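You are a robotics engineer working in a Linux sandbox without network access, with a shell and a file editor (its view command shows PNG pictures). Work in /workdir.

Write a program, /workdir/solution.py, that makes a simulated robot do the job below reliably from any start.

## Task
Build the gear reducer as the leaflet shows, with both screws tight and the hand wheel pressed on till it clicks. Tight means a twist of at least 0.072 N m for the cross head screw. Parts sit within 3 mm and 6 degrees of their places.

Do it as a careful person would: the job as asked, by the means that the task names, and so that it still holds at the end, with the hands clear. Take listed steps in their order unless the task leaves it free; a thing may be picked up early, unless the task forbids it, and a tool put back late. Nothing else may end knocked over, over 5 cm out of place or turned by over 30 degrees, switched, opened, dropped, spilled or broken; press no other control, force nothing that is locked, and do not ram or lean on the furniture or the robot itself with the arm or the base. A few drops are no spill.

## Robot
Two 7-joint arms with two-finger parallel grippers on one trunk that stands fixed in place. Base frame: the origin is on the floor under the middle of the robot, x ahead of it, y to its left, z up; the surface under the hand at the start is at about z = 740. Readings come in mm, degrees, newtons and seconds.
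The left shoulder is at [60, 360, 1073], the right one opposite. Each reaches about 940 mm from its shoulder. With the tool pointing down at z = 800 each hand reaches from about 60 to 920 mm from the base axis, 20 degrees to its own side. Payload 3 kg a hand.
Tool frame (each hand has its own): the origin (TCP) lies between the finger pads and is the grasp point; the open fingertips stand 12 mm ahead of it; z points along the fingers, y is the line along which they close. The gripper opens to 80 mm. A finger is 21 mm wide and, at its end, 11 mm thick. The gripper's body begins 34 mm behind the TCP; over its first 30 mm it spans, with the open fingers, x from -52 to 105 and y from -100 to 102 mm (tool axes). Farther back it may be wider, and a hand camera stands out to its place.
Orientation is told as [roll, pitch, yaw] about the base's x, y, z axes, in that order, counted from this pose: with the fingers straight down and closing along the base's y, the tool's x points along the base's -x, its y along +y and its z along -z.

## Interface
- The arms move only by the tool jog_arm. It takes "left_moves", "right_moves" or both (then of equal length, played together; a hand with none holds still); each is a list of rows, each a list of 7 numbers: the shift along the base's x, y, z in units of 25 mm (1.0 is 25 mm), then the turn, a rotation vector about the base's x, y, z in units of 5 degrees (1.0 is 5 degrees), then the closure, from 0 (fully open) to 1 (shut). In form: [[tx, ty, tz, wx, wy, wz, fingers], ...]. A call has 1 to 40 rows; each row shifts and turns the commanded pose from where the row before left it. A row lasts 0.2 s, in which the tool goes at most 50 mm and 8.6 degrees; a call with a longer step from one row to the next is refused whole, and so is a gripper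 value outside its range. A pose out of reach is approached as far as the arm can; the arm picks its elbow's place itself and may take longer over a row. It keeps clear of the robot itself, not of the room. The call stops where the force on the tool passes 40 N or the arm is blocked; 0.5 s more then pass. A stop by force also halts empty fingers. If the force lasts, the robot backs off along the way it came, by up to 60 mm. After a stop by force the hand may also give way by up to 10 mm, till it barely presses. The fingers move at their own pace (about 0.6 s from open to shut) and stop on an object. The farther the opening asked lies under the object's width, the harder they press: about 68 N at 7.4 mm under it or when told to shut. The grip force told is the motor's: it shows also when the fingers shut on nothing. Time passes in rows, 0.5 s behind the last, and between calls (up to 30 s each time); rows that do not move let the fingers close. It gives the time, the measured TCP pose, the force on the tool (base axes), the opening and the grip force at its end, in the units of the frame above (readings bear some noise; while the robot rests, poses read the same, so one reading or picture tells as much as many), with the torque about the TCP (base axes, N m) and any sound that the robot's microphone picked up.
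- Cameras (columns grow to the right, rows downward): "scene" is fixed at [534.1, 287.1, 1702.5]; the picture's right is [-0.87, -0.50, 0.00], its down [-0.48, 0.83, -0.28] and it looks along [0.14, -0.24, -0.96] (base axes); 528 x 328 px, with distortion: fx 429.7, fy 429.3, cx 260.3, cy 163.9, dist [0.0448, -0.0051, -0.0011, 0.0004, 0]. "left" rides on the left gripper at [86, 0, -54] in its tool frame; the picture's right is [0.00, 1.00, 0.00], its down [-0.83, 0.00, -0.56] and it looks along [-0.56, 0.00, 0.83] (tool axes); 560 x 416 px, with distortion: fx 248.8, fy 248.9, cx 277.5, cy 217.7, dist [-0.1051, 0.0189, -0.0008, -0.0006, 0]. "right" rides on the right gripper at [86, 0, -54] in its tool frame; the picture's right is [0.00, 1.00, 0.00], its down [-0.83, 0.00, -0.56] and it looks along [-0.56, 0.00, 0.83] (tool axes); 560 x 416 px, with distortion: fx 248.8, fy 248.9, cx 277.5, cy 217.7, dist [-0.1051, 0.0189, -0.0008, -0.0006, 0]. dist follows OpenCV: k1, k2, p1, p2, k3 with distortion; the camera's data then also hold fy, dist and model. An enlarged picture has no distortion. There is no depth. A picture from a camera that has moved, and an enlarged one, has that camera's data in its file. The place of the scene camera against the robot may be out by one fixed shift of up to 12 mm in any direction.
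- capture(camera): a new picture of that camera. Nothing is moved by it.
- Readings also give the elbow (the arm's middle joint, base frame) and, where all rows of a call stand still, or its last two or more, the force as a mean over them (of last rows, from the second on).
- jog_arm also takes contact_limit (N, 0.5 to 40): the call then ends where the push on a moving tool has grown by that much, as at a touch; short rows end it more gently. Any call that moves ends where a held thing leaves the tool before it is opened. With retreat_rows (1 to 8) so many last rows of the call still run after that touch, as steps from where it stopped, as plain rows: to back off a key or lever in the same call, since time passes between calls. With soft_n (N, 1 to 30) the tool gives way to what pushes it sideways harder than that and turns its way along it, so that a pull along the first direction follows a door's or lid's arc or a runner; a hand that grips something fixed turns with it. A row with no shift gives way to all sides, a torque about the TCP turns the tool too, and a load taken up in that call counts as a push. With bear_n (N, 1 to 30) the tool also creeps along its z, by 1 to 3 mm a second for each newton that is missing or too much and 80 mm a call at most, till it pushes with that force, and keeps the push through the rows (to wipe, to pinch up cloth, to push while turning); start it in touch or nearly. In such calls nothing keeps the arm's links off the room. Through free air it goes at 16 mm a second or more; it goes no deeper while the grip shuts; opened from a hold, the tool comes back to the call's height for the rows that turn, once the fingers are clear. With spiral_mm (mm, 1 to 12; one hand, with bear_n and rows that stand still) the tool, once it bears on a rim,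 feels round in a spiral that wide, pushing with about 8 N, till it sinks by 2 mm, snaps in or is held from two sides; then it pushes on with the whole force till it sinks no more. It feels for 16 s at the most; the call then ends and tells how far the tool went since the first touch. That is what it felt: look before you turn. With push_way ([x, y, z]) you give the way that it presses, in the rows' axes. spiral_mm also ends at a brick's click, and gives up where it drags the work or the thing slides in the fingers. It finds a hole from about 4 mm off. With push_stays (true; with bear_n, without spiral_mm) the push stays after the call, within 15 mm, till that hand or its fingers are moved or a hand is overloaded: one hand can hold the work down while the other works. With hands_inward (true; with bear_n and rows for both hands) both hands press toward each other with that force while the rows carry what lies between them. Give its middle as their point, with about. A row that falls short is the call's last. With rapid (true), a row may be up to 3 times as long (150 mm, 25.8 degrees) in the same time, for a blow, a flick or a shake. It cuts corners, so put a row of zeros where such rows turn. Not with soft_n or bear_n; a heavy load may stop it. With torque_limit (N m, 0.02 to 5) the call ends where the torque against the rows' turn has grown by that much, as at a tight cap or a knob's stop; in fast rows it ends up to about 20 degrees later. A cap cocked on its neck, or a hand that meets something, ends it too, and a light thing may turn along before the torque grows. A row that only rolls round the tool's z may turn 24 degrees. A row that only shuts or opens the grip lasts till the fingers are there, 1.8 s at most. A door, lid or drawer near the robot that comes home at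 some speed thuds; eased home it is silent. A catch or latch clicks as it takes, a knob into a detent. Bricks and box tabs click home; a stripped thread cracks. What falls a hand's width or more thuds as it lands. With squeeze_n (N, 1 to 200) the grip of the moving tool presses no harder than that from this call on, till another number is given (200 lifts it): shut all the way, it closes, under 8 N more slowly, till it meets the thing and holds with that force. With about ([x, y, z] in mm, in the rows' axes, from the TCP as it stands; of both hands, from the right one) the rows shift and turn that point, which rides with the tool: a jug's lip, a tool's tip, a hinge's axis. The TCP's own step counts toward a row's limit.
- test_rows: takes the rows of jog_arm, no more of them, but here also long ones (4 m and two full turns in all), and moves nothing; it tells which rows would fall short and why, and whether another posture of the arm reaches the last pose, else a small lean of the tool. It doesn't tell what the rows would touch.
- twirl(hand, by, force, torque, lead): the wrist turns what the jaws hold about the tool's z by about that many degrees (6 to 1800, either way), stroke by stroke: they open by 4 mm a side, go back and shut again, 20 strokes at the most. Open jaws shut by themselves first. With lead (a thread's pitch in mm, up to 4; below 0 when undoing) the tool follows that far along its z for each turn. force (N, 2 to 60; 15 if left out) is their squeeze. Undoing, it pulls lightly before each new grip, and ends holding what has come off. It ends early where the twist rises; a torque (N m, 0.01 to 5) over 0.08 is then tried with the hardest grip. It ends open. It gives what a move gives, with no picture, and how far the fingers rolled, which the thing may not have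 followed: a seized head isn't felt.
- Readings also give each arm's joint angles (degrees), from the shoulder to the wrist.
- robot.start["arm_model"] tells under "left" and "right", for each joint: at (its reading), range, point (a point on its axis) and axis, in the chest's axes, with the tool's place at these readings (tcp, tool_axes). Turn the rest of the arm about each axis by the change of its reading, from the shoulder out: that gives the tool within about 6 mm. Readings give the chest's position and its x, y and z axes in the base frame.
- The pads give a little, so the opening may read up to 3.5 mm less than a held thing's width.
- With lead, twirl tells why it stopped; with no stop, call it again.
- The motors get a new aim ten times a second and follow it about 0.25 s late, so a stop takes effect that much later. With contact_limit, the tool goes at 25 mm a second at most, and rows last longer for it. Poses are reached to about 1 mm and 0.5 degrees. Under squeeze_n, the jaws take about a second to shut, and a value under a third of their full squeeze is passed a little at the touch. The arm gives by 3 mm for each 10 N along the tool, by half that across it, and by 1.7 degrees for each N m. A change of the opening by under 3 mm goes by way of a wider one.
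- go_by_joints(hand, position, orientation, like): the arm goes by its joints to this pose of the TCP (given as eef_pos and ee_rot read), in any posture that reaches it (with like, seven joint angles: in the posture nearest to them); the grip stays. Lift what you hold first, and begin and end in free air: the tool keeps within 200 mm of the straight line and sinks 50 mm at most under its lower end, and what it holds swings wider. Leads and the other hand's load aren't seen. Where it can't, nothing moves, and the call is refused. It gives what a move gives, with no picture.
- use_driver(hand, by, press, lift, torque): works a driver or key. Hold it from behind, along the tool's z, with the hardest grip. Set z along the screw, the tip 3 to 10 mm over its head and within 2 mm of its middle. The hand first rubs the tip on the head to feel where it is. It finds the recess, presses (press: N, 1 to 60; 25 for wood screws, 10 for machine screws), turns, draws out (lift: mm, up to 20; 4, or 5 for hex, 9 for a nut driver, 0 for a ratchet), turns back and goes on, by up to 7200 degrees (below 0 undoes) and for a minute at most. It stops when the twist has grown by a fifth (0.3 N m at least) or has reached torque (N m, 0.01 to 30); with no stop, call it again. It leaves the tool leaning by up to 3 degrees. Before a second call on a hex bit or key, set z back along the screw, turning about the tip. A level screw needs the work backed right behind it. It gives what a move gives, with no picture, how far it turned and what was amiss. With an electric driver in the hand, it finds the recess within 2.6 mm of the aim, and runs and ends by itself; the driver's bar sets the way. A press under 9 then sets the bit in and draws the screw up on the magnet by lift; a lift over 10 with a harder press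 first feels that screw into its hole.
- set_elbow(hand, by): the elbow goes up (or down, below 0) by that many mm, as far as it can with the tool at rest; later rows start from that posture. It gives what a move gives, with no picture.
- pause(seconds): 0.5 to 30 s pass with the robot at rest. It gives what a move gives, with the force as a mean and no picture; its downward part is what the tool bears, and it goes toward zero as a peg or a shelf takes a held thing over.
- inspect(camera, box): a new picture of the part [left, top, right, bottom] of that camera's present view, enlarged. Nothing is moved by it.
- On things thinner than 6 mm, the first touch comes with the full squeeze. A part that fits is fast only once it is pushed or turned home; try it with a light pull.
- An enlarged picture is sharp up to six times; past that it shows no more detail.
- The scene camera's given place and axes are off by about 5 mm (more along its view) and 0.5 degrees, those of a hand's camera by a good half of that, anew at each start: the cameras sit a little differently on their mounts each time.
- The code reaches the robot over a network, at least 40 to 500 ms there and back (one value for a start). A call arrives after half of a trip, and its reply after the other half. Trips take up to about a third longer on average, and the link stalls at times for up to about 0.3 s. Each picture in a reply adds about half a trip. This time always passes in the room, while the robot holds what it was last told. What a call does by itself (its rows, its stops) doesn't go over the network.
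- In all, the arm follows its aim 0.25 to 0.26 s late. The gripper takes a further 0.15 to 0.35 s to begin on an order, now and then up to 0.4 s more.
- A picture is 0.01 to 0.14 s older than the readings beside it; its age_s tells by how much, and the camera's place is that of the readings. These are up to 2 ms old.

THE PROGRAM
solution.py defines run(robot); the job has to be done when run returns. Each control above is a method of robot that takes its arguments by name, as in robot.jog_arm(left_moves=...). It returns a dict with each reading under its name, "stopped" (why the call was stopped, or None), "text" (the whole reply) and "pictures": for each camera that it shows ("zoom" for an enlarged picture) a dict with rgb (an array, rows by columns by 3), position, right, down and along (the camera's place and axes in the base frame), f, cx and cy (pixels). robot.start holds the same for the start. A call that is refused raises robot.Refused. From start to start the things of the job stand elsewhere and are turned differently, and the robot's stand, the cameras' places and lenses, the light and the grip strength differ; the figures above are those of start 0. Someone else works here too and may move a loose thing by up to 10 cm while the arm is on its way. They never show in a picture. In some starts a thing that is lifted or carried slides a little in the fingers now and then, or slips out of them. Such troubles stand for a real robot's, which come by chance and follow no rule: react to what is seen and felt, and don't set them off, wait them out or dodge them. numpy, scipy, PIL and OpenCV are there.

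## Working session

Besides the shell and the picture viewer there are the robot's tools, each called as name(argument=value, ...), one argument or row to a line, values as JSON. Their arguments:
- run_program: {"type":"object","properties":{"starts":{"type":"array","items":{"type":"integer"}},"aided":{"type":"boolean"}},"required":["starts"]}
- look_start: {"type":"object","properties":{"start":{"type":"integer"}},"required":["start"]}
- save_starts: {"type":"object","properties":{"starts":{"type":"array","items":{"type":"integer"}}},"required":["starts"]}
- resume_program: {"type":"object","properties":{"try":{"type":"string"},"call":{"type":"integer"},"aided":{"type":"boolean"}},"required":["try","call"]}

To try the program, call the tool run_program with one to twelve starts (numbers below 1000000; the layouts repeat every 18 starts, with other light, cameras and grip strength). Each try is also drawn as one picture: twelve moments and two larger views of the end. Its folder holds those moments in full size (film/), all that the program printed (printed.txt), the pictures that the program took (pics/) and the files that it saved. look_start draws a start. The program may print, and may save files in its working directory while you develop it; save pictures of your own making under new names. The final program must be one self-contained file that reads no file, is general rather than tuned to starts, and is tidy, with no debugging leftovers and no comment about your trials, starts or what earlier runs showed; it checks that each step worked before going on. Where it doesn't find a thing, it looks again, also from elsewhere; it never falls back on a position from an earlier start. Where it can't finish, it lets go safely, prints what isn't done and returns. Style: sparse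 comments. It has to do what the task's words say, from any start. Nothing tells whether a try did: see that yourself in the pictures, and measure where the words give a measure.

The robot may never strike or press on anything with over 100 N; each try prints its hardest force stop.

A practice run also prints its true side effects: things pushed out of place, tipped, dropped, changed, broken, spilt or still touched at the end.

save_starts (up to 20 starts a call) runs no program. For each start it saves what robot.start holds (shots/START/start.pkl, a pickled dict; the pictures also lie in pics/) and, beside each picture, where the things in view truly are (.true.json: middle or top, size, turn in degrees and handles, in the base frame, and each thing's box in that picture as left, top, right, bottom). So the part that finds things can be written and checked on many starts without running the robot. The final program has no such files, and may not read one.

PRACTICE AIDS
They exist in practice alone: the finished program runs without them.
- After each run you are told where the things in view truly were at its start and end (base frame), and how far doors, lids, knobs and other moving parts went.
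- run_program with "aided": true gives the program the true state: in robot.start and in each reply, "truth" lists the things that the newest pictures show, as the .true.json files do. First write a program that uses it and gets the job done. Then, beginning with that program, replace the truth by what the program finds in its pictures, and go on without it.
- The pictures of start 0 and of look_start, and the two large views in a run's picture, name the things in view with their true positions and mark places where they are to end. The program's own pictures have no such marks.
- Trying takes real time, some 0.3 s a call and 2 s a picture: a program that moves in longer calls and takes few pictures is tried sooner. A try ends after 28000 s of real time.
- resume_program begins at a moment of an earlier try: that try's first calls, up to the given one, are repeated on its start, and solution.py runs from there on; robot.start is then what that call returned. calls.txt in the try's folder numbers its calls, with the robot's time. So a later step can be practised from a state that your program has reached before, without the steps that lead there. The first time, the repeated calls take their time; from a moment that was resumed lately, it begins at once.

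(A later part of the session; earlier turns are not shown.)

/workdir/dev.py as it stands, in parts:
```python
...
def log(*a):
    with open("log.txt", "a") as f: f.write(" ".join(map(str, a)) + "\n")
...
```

run_program(
  starts=[14,7,9,16],
  aided=true,
)

```text
start 14: the program ran to its end; ended at 595 s after 227 calls; force stops 0; side effects: gb bridge is still touched; picture: runs/025_start14/film.png
truly, at the start (base frame, mm): reducer base middle [688.0, 63.0, 769.0], turned -57.0 degrees; flanged bush middle [702.0, 223.0, 748.0], turned -93.0 degrees; input shaft middle [896.0, 336.0, 783.0], turned -120.0 degrees; flanged bush middle [712.0, 269.0, 748.0], turned -92.0 degrees; short shaft middle [875.0, 299.0, 774.0], turned -120.0 degrees; flanged bush middle [682.0, 368.0, 748.0], turned -61.0 degrees; short shaft middle [854.0, 261.0, 774.0], turned -120.0 degrees; pinion gear middle [575.0, 174.0, 757.0], turned -65.0 degrees; double gear middle [602.0, 301.0, 757.0], turned -74.0 degrees; gear spacer middle [694.0, -97.0, 747.0], turned -119.0 degrees; output gear middle [626.0, -216.0, 751.0], turned -59.0 degrees; bearing bridge middle [852.0, 16.0, 758.0], turned -102.0 degrees; cross head screw middle [833.0, 224.0, 757.0], turned -120.0 degrees; cross head screw middle [811.0, 186.0, 757.0], turned -120.0 degrees; hand wheel middle [705.0, -141.0, 749.0], turned -94.0 degrees; bridge rest middle [852.0, 16.0, 747.0], turned -102.0 degrees
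truly, at the end (base frame, mm): reducer base middle [688.0, 63.0, 769.0], turned -57.0 degrees; flanged bush middle [685.0, 68.0, 754.0], turned -102.0 degrees; input shaft middle [663.0, 102.0, 789.0], turned -46.0 degrees; flanged bush middle [663.0, 102.0, 754.0], turned -131.0 degrees; short shaft middle [685.0, 68.0, 780.0], turned -30.0 degrees; flanged bush middle [707.0, 33.0, 754.0], turned -87.0 degrees; short shaft middle [707.0, 33.0, 780.0], turned -108.0 degrees; pinion gear middle [663.0, 102.0, 779.0], turned -108.0 degrees; double gear middle [685.0, 68.0, 779.0], turned 150.0 degrees; gear spacer middle [707.0, 33.0, 768.0], turned -123.0 degrees; output gear middle [708.0, 33.0, 786.0], turned 12.0 degrees; bearing bridge middle [464.0, 450.0, 947.0], turned 0.0 degrees; cross head screw middle [833.0, 222.0, 757.0], turned -121.0 degrees; cross head screw middle [811.0, 185.0, 757.0], turned -121.0 degrees; hand wheel middle [705.0, -141.0, 749.0], turned -94.0 degrees; cross screwdriver middle [797.0, -316.0, 755.0], turned 14.0 degrees
[369s] Trying again: the double gear did not go home.
[397s] Trying again: the double gear did not go home.
[578s] Trying again: the bridge does not sit in the fingers as it should.
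[583s] Trying again: the bridge does not sit in the fingers as it should.
[585s] Trying again: the bridge does not sit in the fingers as it should.
[585s] Trying again: the bridge does not sit in the fingers as it should.
[585s] Trying again: the bridge does not sit in the fingers as it should.
[585s] Trying again: the bridge does not sit in the fingers as it should.
[585s] Trying again: the bridge does not sit in the fingers as it should.
[585s] Stopped: the bridge does not sit in the fingers as it should. Not done: the bridge, a screw, tightening a screw, a screw, tightening a screw, the hand wheel.
[585s] While clearing away: the bridge does not sit in the fingers as it should.

start 7: the program crashed; ended at 90 s after 43 calls; force stops 0; side effects: gb bridge is still touched; picture: runs/025_start7/film.png
truly, at the start (base frame, mm): reducer base middle [721.0, 31.0, 769.0], turned -109.0 degrees; flanged bush middle [726.0, 218.0, 748.0], turned -80.0 degrees; input shaft middle [826.0, 393.0, 783.0], turned -72.0 degrees; flanged bush middle [590.0, 159.0, 748.0], turned -106.0 degrees; short shaft middle [839.0, 352.0, 774.0], turned -72.0 degrees; flanged bush middle [687.0, 323.0, 748.0], turned -108.0 degrees; short shaft middle [852.0, 311.0, 774.0], turned -72.0 degrees; pinion gear middle [648.0, 191.0, 757.0], turned -104.0 degrees; double gear middle [607.0, 313.0, 757.0], turned -70.0 degrees; gear spacer middle [588.0, -108.0, 747.0], turned -110.0 degrees; output gear middle [645.0, -217.0, 751.0], turned -109.0 degrees; bearing bridge middle [866.0, 62.0, 758.0], turned -85.0 degrees; hand wheel middle [617.0, -27.0, 749.0], turned -126.0 degrees
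truly, at the end (base frame, mm): reducer base middle [721.0, 32.0, 769.0], turned -108.0 degrees; flanged bush middle [726.0, 218.0, 748.0], turned -80.0 degrees; input shaft middle [826.0, 393.0, 783.0], turned -72.0 degrees; flanged bush middle [590.0, 159.0, 748.0], turned -106.0 degrees; short shaft middle [839.0, 352.0, 774.0], turned -72.0 degrees; flanged bush middle [687.0, 323.0, 748.0], turned -108.0 degrees; short shaft middle [852.0, 311.0, 774.0], turned -72.0 degrees; pinion gear middle [648.0, 191.0, 757.0], turned -104.0 degrees; double gear middle [607.0, 313.0, 757.0], turned -70.0 degrees; gear spacer middle [588.0, -108.0, 747.0], turned -110.0 degrees; output gear middle [645.0, -217.0, 751.0], turned -109.0 degrees; bearing bridge middle [866.0, 62.0, 780.0], turned -82.0 degrees; cross head screw middle [865.0, 270.0, 757.0], turned -72.0 degrees; cross head screw middle [878.0, 229.0, 757.0], turned -72.0 degrees; hand wheel middle [617.0, -27.0, 749.0], turned -126.0 degrees; bridge rest middle [864.0, 62.0, 747.0], turned -83.0 degrees
[69s] Trying again: the hand met something on its way to the bridge.
[78s] Trying again: the hand met something on its way to the bridge.
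Traceback (most recent call last):
  File "solution.py", line 1393, in run
    _run(Spy(robot))
    ~~~~^^^^^^^^^^^^
  File "solution.py", line 1330, in run
    step()
    ~~~~^^
  File "solution.py", line 1065, in <lambda>
    yield f"making room for the {part.kind.name}", lambda: self.persist(lambda attempt: self.make_room(part))
                                                           ~~~~~~~~~~~~^^^^^^^^^^^^^^^^^^^^^^^^^^^^^^^^^^^^^^
  File "solution.py", line 1097, in persist
    return action(attempt)
  File "solution.py", line 1065, in <lambda>
    yield f"making room for the {part.kind.name}", lambda: self.persist(lambda attempt: self.make_room(part))
                                                                                        ~~~~~~~~~~~~~~^^^^^^
  File "solution.py", line 1136, in make_room
    self.shift(part)
    ~~~~~~~~~~^^^^^^
  File "solution.py", line 1140, in shift
    self.set_down(arm)
    ~~~~~~~~~~~~~^^^^^
  File "solution.py", line 1188, in set_down
    for share, spot in itertools.product(np.linspace(0, 1, 6), self.cell.free_spots(arm.part)):
                                                               ~~~~~~~~~~~~~~~~~~~~^^^^^^^^^^
  File "solution.py", line 806, in free_spots
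    merit = np.minimum(spare, 60) - np.abs(points[:, 0] - 660) / 4 - np.linalg.norm(points - part.middle[:2], axis=1) / 12
                                                                                             ^^^^^^^^^^^
  File "solution.py", line 466, in middle
    return carry(self.pose, self.kind.middle)
  File "solution.py", line 38, in carry
    return np.asarray(points, float) @ pose[:3, :3].T + pose[:3, 3]
                                       ~~~~^^^^^^^^
TypeError: 'NoneType' object is not subscriptable

start 9: the program ran to its end; ended at 600 s after 208 calls; force stops 0; side effects: none; picture: runs/025_start9/film.png
truly, at the start (base frame, mm): reducer base middle [638.0, 48.0, 769.0], turned -127.0 degrees; flanged bush middle [730.0, 192.0, 748.0], turned -106.0 degrees; input shaft middle [791.0, 336.0, 783.0], turned -87.0 degrees; flanged bush middle [860.0, 227.0, 748.0], turned -115.0 degrees; short shaft middle [793.0, 293.0, 774.0], turned -87.0 degrees; flanged bush middle [674.0, 356.0, 748.0], turned -88.0 degrees; short shaft middle [795.0, 250.0, 774.0], turned -87.0 degrees; pinion gear middle [605.0, 190.0, 757.0], turned -107.0 degrees; double gear middle [640.0, 285.0, 757.0], turned -97.0 degrees; gear spacer middle [684.0, -145.0, 747.0], turned -81.0 degrees; output gear middle [578.0, -91.0, 751.0], turned -91.0 degrees; bearing bridge middle [791.0, 23.0, 758.0], turned -67.0 degrees; cross head screw middle [796.0, 207.0, 757.0], turned -87.0 degrees; cross head screw middle [798.0, 164.0, 757.0], turned -87.0 degrees; hand wheel middle [772.0, -119.0, 749.0], turned -61.0 degrees; shaft holder middle [795.0, 251.0, 748.0], turned -87.0 degrees
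truly, at the end (base frame, mm): reducer base middle [638.0, 48.0, 769.0], turned -127.0 degrees; flanged bush middle [666.0, 85.0, 754.0], turned 173.0 degrees; input shaft middle [666.0, 85.0, 789.0], turned -116.0 degrees; flanged bush middle [642.0, 53.0, 754.0], turned -123.0 degrees; short shaft middle [642.0, 53.0, 780.0], turned -120.0 degrees; flanged bush middle [618.0, 21.0, 754.0], turned -113.0 degrees; short shaft middle [618.0, 21.0, 780.0], turned -73.0 degrees; pinion gear middle [666.0, 85.0, 780.0], turned -116.0 degrees; double gear middle [642.0, 53.0, 779.0], turned -119.0 degrees; gear spacer middle [617.0, 21.0, 768.0], turned -66.0 degrees; output gear middle [618.0, 21.0, 786.0], turned -132.0 degrees; bearing bridge middle [750.0, 21.0, 753.0], turned -86.0 degrees; cross head screw middle [797.0, 207.0, 757.0], turned -88.0 degrees; cross head screw middle [798.0, 164.0, 757.0], turned -88.0 degrees; hand wheel middle [772.0, -119.0, 749.0], turned -61.0 degrees; cross screwdriver middle [762.0, -318.0, 755.0], turned -34.0 degrees
[341s] Trying again: the double gear is not where it was.
[569s] Trying again: the left hand did not get where it was sent.
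[580s] Trying again: there is no way to take the bridge to its place.
[580s] Trying again: there is no way to take the bridge to its place.
[580s] Trying again: there is no way to take the bridge to its place.
[580s] Trying again: there is no way to take the bridge to its place.
[580s] Trying again: there is no way to take the bridge to its place.
[580s] Trying again: there is no way to take the bridge to its place.
[580s] Stopped: there is no way to take the bridge to its place. Not done: the bridge, a screw, tightening a screw, a screw, tightening a screw, the hand wheel.

start 16: the program crashed; ended at 84 s after 37 calls; force stops 0; side effects: gb spacer is still touched; picture: runs/025_start16/film.png
truly, at the start (base frame, mm): reducer base middle [710.0, 43.0, 769.0], turned -80.0 degrees; flanged bush middle [618.0, 138.0, 748.0], turned -127.0 degrees; input shaft middle [792.0, 375.0, 783.0], turned -69.0 degrees; flanged bush middle [692.0, 306.0, 748.0], turned -107.0 degrees; short shaft middle [808.0, 335.0, 774.0], turned -69.0 degrees; flanged bush middle [716.0, 235.0, 748.0], turned -56.0 degrees; short shaft middle [824.0, 295.0, 774.0], turned -69.0 degrees; pinion gear middle [567.0, 222.0, 757.0], turned -94.0 degrees; double gear middle [626.0, 306.0, 757.0], turned -121.0 degrees; gear spacer middle [784.0, 9.0, 747.0], turned -102.0 degrees; output gear middle [589.0, -119.0, 751.0], turned -121.0 degrees; bearing bridge middle [866.0, -2.0, 758.0], turned -107.0 degrees; hand wheel middle [721.0, -195.0, 749.0], turned -104.0 degrees; cross screwdriver middle [665.0, -330.0, 755.0], turned 16.0 degrees
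truly, at the end (base frame, mm): reducer base middle [710.0, 43.0, 769.0], turned -80.0 degrees; flanged bush middle [618.0, 138.0, 748.0], turned -127.0 degrees; input shaft middle [792.0, 375.0, 783.0], turned -69.0 degrees; flanged bush middle [692.0, 306.0, 748.0], turned -107.0 degrees; short shaft middle [808.0, 335.0, 774.0], turned -69.0 degrees; flanged bush middle [716.0, 235.0, 748.0], turned -56.0 degrees; short shaft middle [824.0, 295.0, 774.0], turned -69.0 degrees; pinion gear middle [567.0, 222.0, 757.0], turned -94.0 degrees; double gear middle [626.0, 306.0, 757.0], turned -121.0 degrees; gear spacer middle [784.0, 8.0, 769.0], turned -103.0 degrees; output gear middle [589.0, -119.0, 751.0], turned -121.0 degrees; bearing bridge middle [866.0, -2.0, 758.0], turned -107.0 degrees; cross head screw middle [839.0, 255.0, 757.0], turned -69.0 degrees; cross head screw middle [855.0, 215.0, 757.0], turned -69.0 degrees; hand wheel middle [721.0, -195.0, 749.0], turned -104.0 degrees; bridge rest middle [866.0, -2.0, 747.0], turned -107.0 degrees
Traceback (most recent call last):
  File "solution.py", line 1393, in run
    _run(Spy(robot))
    ~~~~^^^^^^^^^^^^
  File "solution.py", line 1330, in run
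    step()
    ~~~~^^
  File "solution.py", line 1065, in <lambda>
    yield f"making room for the {part.kind.name}", lambda: self.persist(lambda attempt: self.make_room(part))
                                                           ~~~~~~~~~~~~^^^^^^^^^^^^^^^^^^^^^^^^^^^^^^^^^^^^^^
  File "solution.py", line 1097, in persist
    return action(attempt)
  File "solution.py", line 1065, in <lambda>
    yield f"making room for the {part.kind.name}", lambda: self.persist(lambda attempt: self.make_room(part))
                                                                                        ~~~~~~~~~~~~~~^^^^^^
  File "solution.py", line 1136, in make_room
    self.shift(part)
    ~~~~~~~~~~^^^^^^
  File "solution.py", line 1140, in shift
    self.set_down(arm)
    ~~~~~~~~~~~~~^^^^^
  File "solution.py", line 1188, in set_down
    for share, spot in itertools.product(np.linspace(0, 1, 6), self.cell.free_spots(arm.part)):
                                                               ~~~~~~~~~~~~~~~~~~~~^^^^^^^^^^
  File "solution.py", line 806, in free_spots
    merit = np.minimum(spare, 60) - np.abs(points[:, 0] - 660) / 4 - np.linalg.norm(points - part.middle[:2], axis=1) / 12
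                                                                                             ^^^^^^^^^^^
  File "solution.py", line 466, in middle
    return carry(self.pose, self.kind.middle)
  File "solution.py", line 38, in carry
    return np.asarray(points, float) @ pose[:3, :3].T + pose[:3, 3]
                                       ~~~~^^^^^^^^
TypeError: 'NoneType' object is not subscriptable
```

```bash
cd /workdir; cat > lg.sh <<'E'
#!/bin/bash
# lg.sh dir from to
sed -e 's/  */ /g' -e 's/\[ /[/g' $1/log.txt | awk -v a="$2" -v b="$3" '{ if (match($0,/^\[[0-9]+s/)) t=substr($0,2,RLENGTH-2)+0; if (t>=a && t<=b) print }' | cut -c1-${4:-190}
E
chmod +x lg.sh; ./lg.sh runs/025_start14 0 135; echo; ./lg.sh runs/025_start14 335 590 | grep -v "truth reducer"
```

```text
[0s #0] ===== finding the parts
[9s #7] blob base 0.34 [685.15 67.32] 122.65
[9s #8] n000 identify base 0.66 0.89 [688.07 64.08 739.52] -57.32
[9s #8] blob holder 0.10 [854.6 257.29] 60.48
[9s #9] n001 identify holder 0.40 0.86 [854.19 264.01 737.73] -119.46
[9s #9] blob bridge 0.62 [854.39 18.2 ] 77.40
[9s #10] n002 identify bridge 0.61 0.92 [851.81 17.93 753.06] -102.49
[9s #10] blob output gear 0.25 [625.56 -212.51] 36.17
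[9s #11] n003 identify output gear 0.40 0.92 [626.12 -215.38 738.71] 176.22
[9s #11] blob pinion 0.69 [574.52 175.34] 90.17
[9s #12] n004 identify pinion 0.45 0.84 [574.96 174.71 740.67] 114.45
[9s #12] blob hand wheel 0.31 [704.68 -140.96] 90.14
[9s #13] n005 identify hand wheel 0.64 0.83 [705.2 -139.59 739.26] 0.32
[9s #13] blob spacer 0.23 [692.91 -95.67] 90.14
[9s #14] n006 identify spacer 0.61 0.85 [693.89 -95.32 737.94] 0.39
[9s #14] blob bush 0.53 [712.75 275.86] 86.77
[9s #15] n007 identify bush 0.63 0.92 [711.31 269.79 740.08] 0.22
[9s #15] blob bush 0.54 [703.08 229.22] 90.15
[9s #16] n008 identify bush 0.62 0.91 [701.51 224.54 739.99] -0.15
[9s #16] blob bush 0.83 [709.88 -346.27] 106.54
[9s #17] n009 identify bush 0.27 0.17 [707.13 -337.1 739.14] 0.01
[9s #17] blob bush 1.06 [787.63 -320.72] 112.82
[9s #18] n010 identify bush 0.28 0.15 [784.87 -309.89 740.23] 0.00
[45s #21] blob double gear 0.32 [601.29 299.95] 180.00
[45s #22] n011 identify double gear 0.52 0.66 [602.38 299.78 739.56] 120.34
[45s #22] blob bush 0.13 [682.64 369.14] 89.94
[45s #23] n012 identify bush 0.67 0.74 [682.23 367.19 739.61] -0.40
[45s #23] ===== making room for the spacer
[45s #23] ===== making room for the double gear
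[45s #23] ===== making room for the pinion
[45s #23] ===== making room for the output gear
[45s #23] ===== making room for the bridge
[45s #23] ===== making room for the hand wheel
[45s #23] ===== a bush
[66s #25] n013 locate bush 0.65 0.94 [2.48 0.87 0.42 -0.24 0.37 -0.2 ]
[69s #26] pick bush left 12.26 (np.float64(40.02407332182941), array([-5.38, 6.5 , 0. ])) 116.92 [0.96 0.81 21.91]
[75s #29] gripped 18.50 [0.1 0. 0.2]
[81s #32] n014 in hand bush 0.52 0.97 [2.64 0.05 0.72 0.35 0.27 0.05]
[81s #33] n015 base 0.63 0.78 [0.5 -0.38 0.01 -0.19 -0.09 -0.24]
[87s #35] bear 5 [-0.65 -2.09 0.28 -0.06 -0.04 -0.19] [0.7 -0.2 3.4]
[91s #38] n016 base 0.63 0.75 [-0.58 -1.55 0.78 -0.24 0.04 0.17]
[91s #38] n017 lift bush 0.67 0.88 0.00 [-0.25 0.01 0.66 -0.04 -0.19 0.02]
 truth reducer base [688.0, 63.0, 769.0] foot/top [740.0, 799.0] yaw -57.0 tilt 0
 truth flanged bush [663.0, 102.0, 754.0] foot/top [745.0, 762.0] yaw -131.0 tilt 0
[91s #38] ===== a bush
[95s #40] n018 locate bush 0.62 0.93 [-0.19 -1.68 0.68 0.01 0.41 -0.1 ]
[97s #41] pick bush left 5.08 (np.float64(9.74430093213266), array([0.01, 0.41, -0. ])) 140.39 [0. 0. 22.]
[102s #44] gripped 18.20 [0.4 -0.2 0.3]
[107s #47] n019 in hand bush 0.55 0.93 [-1.2 0.05 -0.51 0.07 -0.01 0. ]
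[107s #48] n020 base 0.64 0.88 [-0.4 0.84 -0.14 0. 0.71 0.23]
[114s #50] bear 5 [1.11 0.98 0.73 -0.18 -0.08 -0.34] [0. -0.8 5.1]
[118s #53] n021 base 0.66 0.87 [0.98 0.1 1.08 -0.2 0.63 -0.16]
[118s #53] n022 lift bush 0.67 0.91 0.00 [-0.04 0.26 0.44 0.02 0.04 -0.02]
 truth reducer base [688.0, 63.0, 769.0] foot/top [740.0, 799.0] yaw -57.0 tilt 0
 truth flanged bush [685.0, 68.0, 754.0] foot/top [745.0, 762.0] yaw -111.0 tilt 0
[118s #53] ===== a bush
[124s #55] n023 locate bush 0.62 0.90 [0.61 1.55 1.35 -0.18 0.27 0.05]
[127s #56] pick bush left 8.28 (np.float64(19.650595707646776), array([2.51, -7.26, 0. ])) 197.69 [-1.18 -0.43 21.91]
[132s #59] gripped 18.40 [0. -0.2 0.5]

[336s #138] gripped 17.50 [0.6 -0.9 2.6]
[343s #141] n049 in hand double gear 0.33 0.72 [-1.48 -0.01 0.31 -0.05 -0.09 0.53]
[343s #142] n050 base 0.51 0.69 [-0.44 0.32 0.34 -0.49 0.33 -0.76]
[356s #144] bear 5 [0. -0.66 33.25 -0.25 0.1 0.12] [-0.2 0.3 3.6]
[361s #145] bear 6 [-0.2 -0.96 33.15 -0.04 -0.19 -0.08] [-0.3 0.7 4.4]
[366s #146] bear 10 [0.3 -0.06 32.65 -0.05 0.11 -0.38] [-0.4 1.5 8.5]
!!!!! Trying again: the double gear did not go home.
[371s #150] n051 in hand double gear 0.34 0.77 [-0.05 -0. 0.06 0.07 0.03 0.18]
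[371s #151] n052 base 0.49 0.65 [0.84 0.79 -1.33 -0.26 -0.19 0.51]
[384s #153] bear 5 [0.7 0.12 34.56 -0.21 -0.17 -0.06] [0.5 -0.3 4.3]
[389s #154] bear 6 [0.7 -0.28 34.56 -0.11 -0.16 -0.16] [0.1 -0.5 5. ]
[394s #155] bear 10 [0.8 -0.18 34.36 -0.3 -0.37 -0.16] [-0.6 0. 9.1]
!!!!! Trying again: the double gear did not go home.
[403s #159] n053 in hand double gear 0.32 0.74 [-0.04 -0.06 0.04 -0.14 0.07 0.07]
[403s #160] n054 base 0.53 0.70 [-0.01 -0.62 1.08 -0.42 0.05 -0.04]
[417s #162] bear 5 [-0.49 -1.39 32.38 -0.27 -0.12 0. ] [0.4 0.1 3.3]
[421s #163] bear 6 [-0.29 -1.79 32.28 0.18 -0.12 0. ] [0.3 1.2 6.3]
[426s #164] bear 10 [-0.79 -0.19 15.98 0.18 -0.12 0.1 ] [-0.4 0.2 -0.8]
[429s #165] bear 10 [-0.99 -0.89 -1.12 0.22 -0.25 0. ] [0.6 -0.6 9.7]
[434s #169] n055 base 0.49 0.72 [-0.14 -0.77 -0.83 0.09 -0.23 0.16]
[434s #169] n056 lift double gear 0.33 0.71 0.00 [-0.47 0.18 -0.6 -0.05 -0.15 -0.2 ]
 truth double gear [685.0, 68.0, 779.0] foot/top [762.0, 797.0] yaw 150.0 tilt 0
[434s #169] ===== the pinion
[447s #171] n057 locate pinion 0.52 0.81 [0.5 -1.35 -0.12 0.3 0.17 -0.09]
[452s #172] pick pinion left 9.81 (np.float64(-65.63834956719047), array([0.3 , 0.17, -0. ])) 248.94 [0. 0. 35.5]
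[458s #175] gripped 17.80 [0.6 0.7 0.4]
[463s #178] n058 in hand pinion 0.41 0.89 [0.04 0.01 0.03 -0.57 -0.42 -0.25]
[463s #179] n059 base 0.47 0.73 [0.1 -0.96 -1.23 -0.4 0.05 -0.17]
[463s #180] n060 gauge double gear 0.37 0.72 [-0.23 0.29 0.26 0.24 -0.08 -0.35]
[480s #184] bear 5 [0.13 0.18 0.98 0.06 -0.08 -10.13] [0.6 -0.4 5.3]
[485s #187] n061 base 0.41 0.67 [-0.36 -1.02 1.75 -0.16 0.07 0.15]
[485s #187] n062 lift pinion 0.43 0.89 0.00 [-0. 0.05 0.01 0.1 -0.2 0.03]
 truth pinion gear [663.0, 102.0, 780.0] foot/top [762.0, 797.0] yaw -108.0 tilt 0
[485s #187] ===== the output gear
[504s #190] n063 locate output gear 0.49 0.90 [-0.74 -1.01 -0.16 0.1 -0.13 0.14]
[510s #191] pick output gear right 5.41 (np.float64(26.36048340937945), array([0.1 , -0.13, 0. ])) 213.80 [0. 0. 24.]
[516s #194] gripped 16.90 [0.1 -0.2 2.8]
[522s #197] n064 in hand output gear 0.36 0.82 [0.18 0.02 0.21 -0.25 -0.03 -2.85]
[522s #198] n065 base 0.47 0.64 [-0.32 1.94 1.14 0.35 -0.29 0.18]
[522s #199] n066 gauge double gear 0.40 0.95 [-0.48 1.81 -0.7 0.11 -0.09 0.04]
[540s #203] bear 5 [1.21 -1.01 -2.93 0.11 0.25 4.28] [0.3 0.6 1.8]
[542s #204] bear 5 [1.51 -0.81 -3.03 0.12 0.15 4.28] [-0.3 0.3 4. ]
[546s #207] n067 base 0.40 0.63 [0.55 -0.62 0.09 0.32 0.05 -0.1 ]
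[546s #207] n068 lift output gear 0.36 0.91 0.00 [0.59 -0.17 -1.56 -0.27 0.03 0.2 ]
 truth output gear [708.0, 33.0, 786.0] foot/top [775.0, 797.0] yaw 12.0 tilt 0
[546s #207] ===== the bridge
[568s #210] n069 locate bridge 0.61 0.76 [-0.88 -1.5 1.67 0.02 0.04 0.2 ]
[571s #211] pick bridge left 31.50 (np.float64(-100.81087434124379), array([-11.92, -18.91, 0. ])) 9.03 [-36.97 -2.69 10.93]
[577s #214] gripped 26.40 [-0.1 0.2 0.4]
[578s #216] n070 in hand bridge 0.21 0.28 [1.11 2.09 2.55 -1.1 0.05 -0.99]
!!!!! Trying again: the bridge does not sit in the fingers as it should.
[583s #218] n071 in hand bridge 0.21 0.34 [2.65 2.82 2.08 0.95 1.28 -1.58]
!!!!! Trying again: the bridge does not sit in the fingers as it should.
[585s #220] n072 in hand bridge 0.21 0.33 [2.57 2.82 2.13 1.14 1.25 -1.6 ]
!!!!! Trying again: the bridge does not sit in the fingers as it should.
[585s #221] n073 in hand bridge 0.21 0.34 [2.24 2.78 2.29 0.55 1.18 -1.47]
!!!!! Trying again: the bridge does not sit in the fingers as it should.
[585s #222] n074 in hand bridge 0.21 0.32 [2.64 2.87 2.1 1.15 1.26 -1.58]
!!!!! Trying again: the bridge does not sit in the fingers as it should.
[585s #223] n075 in hand bridge 0.21 0.32 [2.65 2.9 2.11 1.18 1.25 -1.54]
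!!!!! Trying again: the bridge does not sit in the fingers as it should.
[585s #224] n076 in hand bridge 0.21 0.32 [2.44 2.86 2.21 0.69 1.23 -1.51]
!!!!! Trying again: the bridge does not sit in the fingers as it should.
[585s #225] n077 in hand bridge 0.21 0.33 [2.65 2.86 2.1 0.96 1.27 -1.56]
!!!!! Stopped: the bridge does not sit in the fingers as it should. Not done: the bridge, a screw, tightening a screw, a screw, tightening a screw, the hand wheel.
[585s #226] n078 in hand bridge 0.22 0.34 [2.52 2.8 2.14 0.82 1.29 -1.63]
!!!!! While clearing away: the bridge does not sit in the fingers as it should.
```

```bash
cd /workdir && ls && wc -l src/*.py dev.py && cat src/a_geom.py
```

```text
__pycache__
build.sh
dev.py
dv.py
exp.py
exp0.py
exp_head.py
exp_tail.py
he.pkl
lg.sh
lib0.py
pics
runs
sheet.py
shots
solution.py
src
start0
sv.py
t1.py
t10.py
t11.py
t12.py
t13.py
t14.py
t15.py
t2.py
t3.py
t4.py
t5.py
t6.py
t7.py
t8.py
t9.py
tab.py
  352 src/a_geom.py
  166 src/b_parts.py
  159 src/c_arm.py
  150 src/d_cell.py
  207 src/e_find.py
  302 src/f_job.py
   59 dev.py
 1395 total
import functools
import itertools

import cv2
import numpy as np
from scipy import ndimage
from scipy.spatial import cKDTree
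from scipy.spatial.transform import Rotation

TABLE = 740.0
UP = np.array([0.0, 0.0, 1.0])
DOWNWARD = np.diag([-1.0, 1.0, -1.0])


# ---------------------------------------------------------------- geometry

def rot(vector):
    return Rotation.from_rotvec(np.asarray(vector, float), degrees=True).as_matrix()


def rotvec(matrix):
    return Rotation.from_matrix(matrix[:3, :3]).as_rotvec(degrees=True)


def frame(place=(0, 0, 0), turn=None):
    pose = np.eye(4)
    pose[:3, 3] = place
    if turn is not None:
        pose[:3, :3] = turn if np.ndim(turn) == 2 else rot([0, 0, turn])
    return pose


def inv(pose):
    return np.linalg.inv(pose)


def carry(pose, points):
    return np.asarray(points, float) @ pose[:3, :3].T + pose[:3, 3]


def shifted(pose, by):
    return frame(by) @ pose


def nudged(pose, step):
    """The pose shifted by step[:3] and turned about its own origin by step[3:], in the outer axes."""
    return frame(pose[:3, 3] + step[:3], rot(step[3:]) @ pose[:3, :3])


def difference(a, b):
    return np.r_[a[:3, 3] - b[:3, 3], rotvec(a[:3, :3] @ b[:3, :3].T)]


def yaw_of(pose):
    return np.degrees(np.arctan2(pose[1, 0], pose[0, 0]))


def lean_of(pose):
    return np.degrees(np.arccos(np.clip(pose[2, 2], -1, 1)))


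def wrap(angle, period=360.0):
    return (angle + period / 2) % period - period / 2


def norm(vector):
    return float(np.linalg.norm(vector))


def polar(radius, degrees):
    angle = np.radians(degrees)
    return np.stack([radius * np.cos(angle), radius * np.sin(angle)], -1)


# ---------------------------------------------------------------- shapes

class Round:
    """A body of revolution; the profile lists (z, radius) from the bottom up."""

    def __init__(self, profile, at=(0, 0), rims=None):
        self.z, self.r = np.array(profile, float).T
        self.at = np.array(at, float)
        self.rims = range(len(profile)) if rims is None else rims

    def contains(self, points):
        z = points[..., 2]
        away = np.hypot(points[..., 0] - self.at[0], points[..., 1] - self.at[1])
        return away < np.interp(z, self.z, self.r, left=0, right=0)

    def lines(self, eye, pitch, hollow):
        for i in self.rims:
            count = max(16, int(2 * np.pi * self.r[i] / pitch))
            angles = np.arange(count) * 360 / count
            yield (np.c_[self.at + polar(self.r[i], angles), np.full(count, self.z[i])],
                   np.c_[polar(1, angles + 90), np.zeros(count)])
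        toward = eye[:2] - self.at
        for i in range(len(self.z) - 1):
            if not hollow and self.r[i] == self.r[i + 1] and norm(toward) > 2 * self.r[i]:
                middle = np.degrees(np.arctan2(toward[1], toward[0]))
                half = np.degrees(np.arccos(self.r[i] / norm(toward)))
                for side in self.at + polar(self.r[i], np.array([middle - half, middle + half])):
                    yield segment([*side, self.z[i]], [*side, self.z[i + 1]], pitch)


class Prism:
    """An upright prism whose outline can be seen whole from its middle."""

    def __init__(self, outline, low, high, at=(0, 0), levels=None, uprights=True):
        self.at = np.array(at, float)
        self.outline = np.array(outline, float)
        self.low, self.high, self.uprights = low, high, uprights
        self.levels = (low, high) if levels is None else levels
        after = np.roll(self.outline, -1, 0)
        dense = np.concatenate([np.linspace(a, b, 60) for a, b in zip(self.outline, after)])
        self.reach = np.interp(np.linspace(-np.pi, np.pi, 1441), np.arctan2(dense[:, 1], dense[:, 0]),
                               np.hypot(*dense.T), period=2 * np.pi)

    def contains(self, points):
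        x, y, z = points[..., 0] - self.at[0], points[..., 1] - self.at[1], points[..., 2]
        reach = self.reach[np.rint(np.arctan2(y, x) * 720 / np.pi + 720).astype(int)]
        return (z > self.low) & (z < self.high) & (np.hypot(x, y) < reach)

    def lines(self, eye, pitch, hollow):
        corners = self.outline + self.at
        for a, b in zip(corners, np.roll(corners, -1, 0)):
            for z in self.levels:
                yield segment([*a, z], [*b, z], pitch)
            if self.uprights:
                yield segment([*a, self.low], [*a, self.high], pitch)


class Strokes:
    """Free lines that only count as edges."""

    def __init__(self, pairs):
        self.pairs = pairs

    def lines(self, eye, pitch, hollow):
        return [segment(a, b, pitch) for a, b in self.pairs]


def segment(a, b, pitch):
    a, b = np.array(a, float), np.array(b, float)
    count = max(1, int(norm(b - a) / pitch))
    share = (np.arange(count) + 0.5)[:, None] / count
    return a + share * (b - a), np.tile((b - a) / norm(b - a), (count, 1))


def rectangle(length, width):
    return np.array([[1, 1], [-1, 1], [-1, -1], [1, -1]]) * [length / 2, width / 2]


def hexagon(across, turn=0.0):
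    return polar(across / np.sqrt(3), np.arange(6) * 60 + turn)


class Shape:
    def __init__(self, bodies, holes=(), marks=(), pitch=1.0):
        self.bodies, self.holes, self.marks, self.pitch = bodies, holes, marks, pitch

    def contains(self, points):
        inside = np.zeros(points.shape[:-1], bool)
        for body in self.bodies:
            inside |= body.contains(points)
        for hole in self.holes:
            inside[inside] = ~hole.contains(points[inside])
        return inside

    def edges(self, eye):
        lines = [line for group in (self.bodies, self.holes, self.marks) for item in group
                 for line in item.lines(eye, self.pitch, group is self.holes)]
        return [np.concatenate(part) for part in zip(*lines)]


class Group:
    """Shapes that keep their places among each other, given as (shape, pose) pairs."""

    def __init__(self, members):
        self.members = members

    def contains(self, points):
        return np.any([shape.contains(carry(inv(pose), points)) for shape, pose in self.members], 0)

    def edges(self, eye):
        lines = [(pose, *shape.edges(carry(inv(pose), eye))) for shape, pose in self.members]
        return (np.concatenate([carry(pose, points) for pose, points, _ in lines]),
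                np.concatenate([ways @ pose[:3, :3].T for pose, _, ways in lines]))


RAY = np.r_[0.5:6:0.5, 6:30:1.0, 30:170:2.5]


def unhidden(points, eye, scene):
    """Which points can be seen from the eye past the (shape, pose) pairs of the scene."""
    way = eye - points
    way /= np.linalg.norm(way, axis=1, keepdims=True)
    seen = np.ones(len(points), bool)
    for shape, pose in scene:
        back = inv(pose)
        rays = carry(back, points[seen])[:, None] + (way[seen] @ back[:3, :3].T)[:, None] * RAY[:, None]
        seen[seen] = ~shape.contains(rays).any(1)
    return seen


# ---------------------------------------------------------------- pictures

class View:
    """A picture without distortion, and the pose of the camera that took it."""

    def __init__(self, picture, pose=None):
        self.f, self.centre = picture["f"], np.array([picture["cx"], picture["cy"]])
        self.rgb = np.ascontiguousarray(picture["rgb"])
        if picture.get("dist") is not None:
            lens = np.array([[self.f, 0, picture["cx"]], [0, picture["fy"], picture["cy"]], [0, 0, 1]])
            self.rgb = cv2.undistort(self.rgb, lens, np.array(picture["dist"], float))
        if pose is None:
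            pose = frame(picture["position"], np.array([picture[k] for k in ("right", "down", "along")]).T)
        self.pose = pose
        self.size = np.array(self.rgb.shape[1::-1])
        self.tone = cv2.GaussianBlur(self.rgb.astype(np.float32) + 25, (0, 0), 0.7)

    @property
    def eye(self):
        return self.pose[:3, 3]

    def project(self, points):
        local = (points - self.eye) @ self.pose[:3, :3]
        return self.centre + self.f * local[..., :2] / np.maximum(local[..., 2:], 1)

    def ground(self, pixels, z):
        flat = (np.asarray(pixels, float) - self.centre) / self.f
        way = np.concatenate([flat, np.ones(flat.shape[:-1] + (1,))], -1) @ self.pose[:3, :3].T
        return self.eye + way * (z - self.eye[2]) / way[..., 2:]

    def shows(self, pixels, margin=3):
        return ((pixels > margin) & (pixels < self.size - 1 - margin)).all(-1)

    def scale(self, point):
        return self.f / ((point - self.eye) @ self.pose[:3, 2])

    def sample(self, pixels, image=None):
        image = self.tone if image is None else image
        flat = pixels.reshape(-1, 2).astype(np.float32)
        rows = np.resize(flat, (len(flat) // 4096 + 1, 4096, 2))
        values = cv2.remap(image, rows, None, cv2.INTER_LINEAR, borderMode=cv2.BORDER_REPLICATE)
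        return values.reshape(-1, *image.shape[2:])[:len(flat)].reshape(pixels.shape[:-1] + image.shape[2:])


def outline(view, shape, pose, scene=()):
    """The shape's edge points that the view shows, and their directions, in the shape's frame."""
    points, ways = shape.edges(carry(inv(pose), view.eye))
    world = carry(pose, points)
    keep = view.shows(view.project(world))
    keep[keep] = unhidden(world[keep], view.eye, [(shape, pose), *scene])
    return points[keep], ways[keep]


def across(view, pose, points, ways):
    pixels = view.project(carry(pose, points))
    along = view.project(carry(pose, points + 0.05 * ways)) - pixels
    along /= np.linalg.norm(along, axis=1, keepdims=True) + 1e-9
    return pixels, np.c_[-along[:, 1], along[:, 0]]


def nearest_edges(view, pixels, normals, reach):
    """Offset along each normal to the likeliest edge in the picture, and that edge's strength."""
    steps = np.arange(-np.ceil(reach) - 1.5, np.ceil(reach) + 2, 0.5)
    line = pixels[:, None] + steps[:, None] * normals[:, None]
    aside = normals[:, None, ::-1] * [1, -1]
    tone = sum(view.sample(line + k * aside) for k in (-1.2, 0, 1.2)) / 3
    slope = np.linalg.norm((tone[:, 2:] - tone[:, :-2]) / tone.mean(1, keepdims=True), axis=2)
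    before, middle, after = slope[:, :-2], slope[:, 1:-1], slope[:, 2:]
    peaks = (middle > before) & (middle >= after)
    best = np.argmax(peaks * np.sqrt(middle) * np.exp(-(steps[2:-2] / reach) ** 2), 1)
    before, middle, after, peaks = (a[np.arange(len(best)), best] for a in (before, middle, after, peaks))
    offset = steps[2:-2][best] + 0.25 * (after - before) / np.maximum(2 * middle - before - after, 1e-6)
    return offset * peaks, middle * peaks


class Fit:
    def __init__(self, pose, support, spread):
        self.pose, self.support, self.spread = pose, support, spread


def fit(views, shape, pose, slack, scene=(), reach=2.0, pivot=(0, 0, 0), expect=None):
    """Fits the shape's edges to the pictures; slack tells how far the pivot may be off (mm, degrees)."""
    back = frame(-np.asarray(pivot, float))
    start, pose = (pose if expect is None else expect) @ frame(pivot), pose @ frame(pivot)
    prior = np.diag(1 / np.square(np.asarray(slack, float)))
    for stage, window in enumerate(np.geomspace(reach, min(reach, 0.3), 8)):
        if stage % 3 == 0:
            seen = [outline(view, shape, pose @ back, scene) for view in views]
        terms = []
        for view, (points, ways) in zip(views, seen):
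            if len(points) < 8:
                continue
            points = points - pivot
            pixels, normals = across(view, pose, points, ways)
            width = max(2.0, window * view.scale(pose[:3, 3]))
            offset, strength = nearest_edges(view, pixels, normals, width)
            slopes = np.stack([((view.project(carry(nudged(pose, step), points)) - pixels) * normals).sum(1)
                               for step in np.eye(6) * 0.01], 1) / 0.01
            terms.append((slopes, offset, strength, np.full(len(offset), width)))
        if not terms:
            return Fit(pose @ back, 0.0, np.asarray(slack, float))
        slopes, offset, strength, width = (np.concatenate(part) for part in zip(*terms))
        step = np.zeros(6)
        for _ in range(4):
            miss = offset - slopes @ step
            weight = np.clip(strength / 0.1, 0, 1) / (1 + (3 * miss / width) ** 2) * 4 / width ** 2
            hessian = slopes.T @ (slopes * weight[:, None]) + prior
            step = np.linalg.solve(hessian, slopes.T @ (weight * offset) - prior @ difference(pose, start))
        pose = nudged(pose, step)
    support = np.mean((np.abs(miss) < 0.5 * width) & (strength > 0.025))
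    return Fit(pose @ back, support, np.sqrt(np.diag(np.linalg.inv(hessian))))


def edge_maps(view, blur):
    """For twelve directions, how clearly an edge runs across that direction at each pixel."""
    tone = np.log(cv2.GaussianBlur(view.tone, (0, 0), blur))
    gx, gy = (cv2.Sobel(tone, cv2.CV_32F, *order) * (np.hypot(blur, 1) / 8) for order in ((1, 0), (0, 1)))
    xx, xy, yy = (gx * gx).sum(2), (gx * gy).sum(2), (gy * gy).sum(2)
    sizes = [np.sqrt(np.maximum(c * c * xx + 2 * c * s * xy + s * s * yy, 0))
             for c, s in polar(1, np.arange(12) * 15).astype(np.float32)]
    return [(sizes[i] - sizes[i - 6]) / (sizes[i] + sizes[i - 6] + 0.04) for i in range(12)]


def search(view, shape, poses, radius, scene=(), grain=0.5, level=True):
    """Slides each pose's outline over the picture, up to radius mm; gives (score, pose), best first."""
    scale = view.scale(poses[0][:3, 3])
    blur = max(0.8, grain * scale)
    stride = max(1, int(blur * 0.8))
    span = int(np.ceil(radius * scale / stride)) * stride
    maps = [np.pad(m, span) for m in edge_maps(view, blur)]
    found = []
    for pose in poses:
        points, ways = outline(view, shape, pose, scene)
        if len(points) < 8:
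            continue
        every = 1 + len(points) // 500
        pixels, normals = across(view, pose, points[::every], ways[::every])
        kinds = np.rint(np.arctan2(normals[:, 1], normals[:, 0]) * 12 / np.pi).astype(int) % 12
        score = sum(maps[k][v:v + 2 * span + 1:stride, u:u + 2 * span + 1:stride]
                    for (u, v), k in zip(np.rint(pixels).astype(int), kinds)) / len(kinds)
        slide = np.array(np.unravel_index(np.argmax(score), score.shape))[::-1] * stride - span
        middle = carry(pose, points.mean(0))
        if level:
            shift = view.ground(view.project(middle) + slide, middle[2]) - middle
        else:
            shift = view.pose[:3, :2] @ slide / view.scale(middle)
        found.append((float(score.max()), shifted(pose, shift)))
    return sorted(found, key=lambda entry: -entry[0]) or [(0.0, poses[0])]
```

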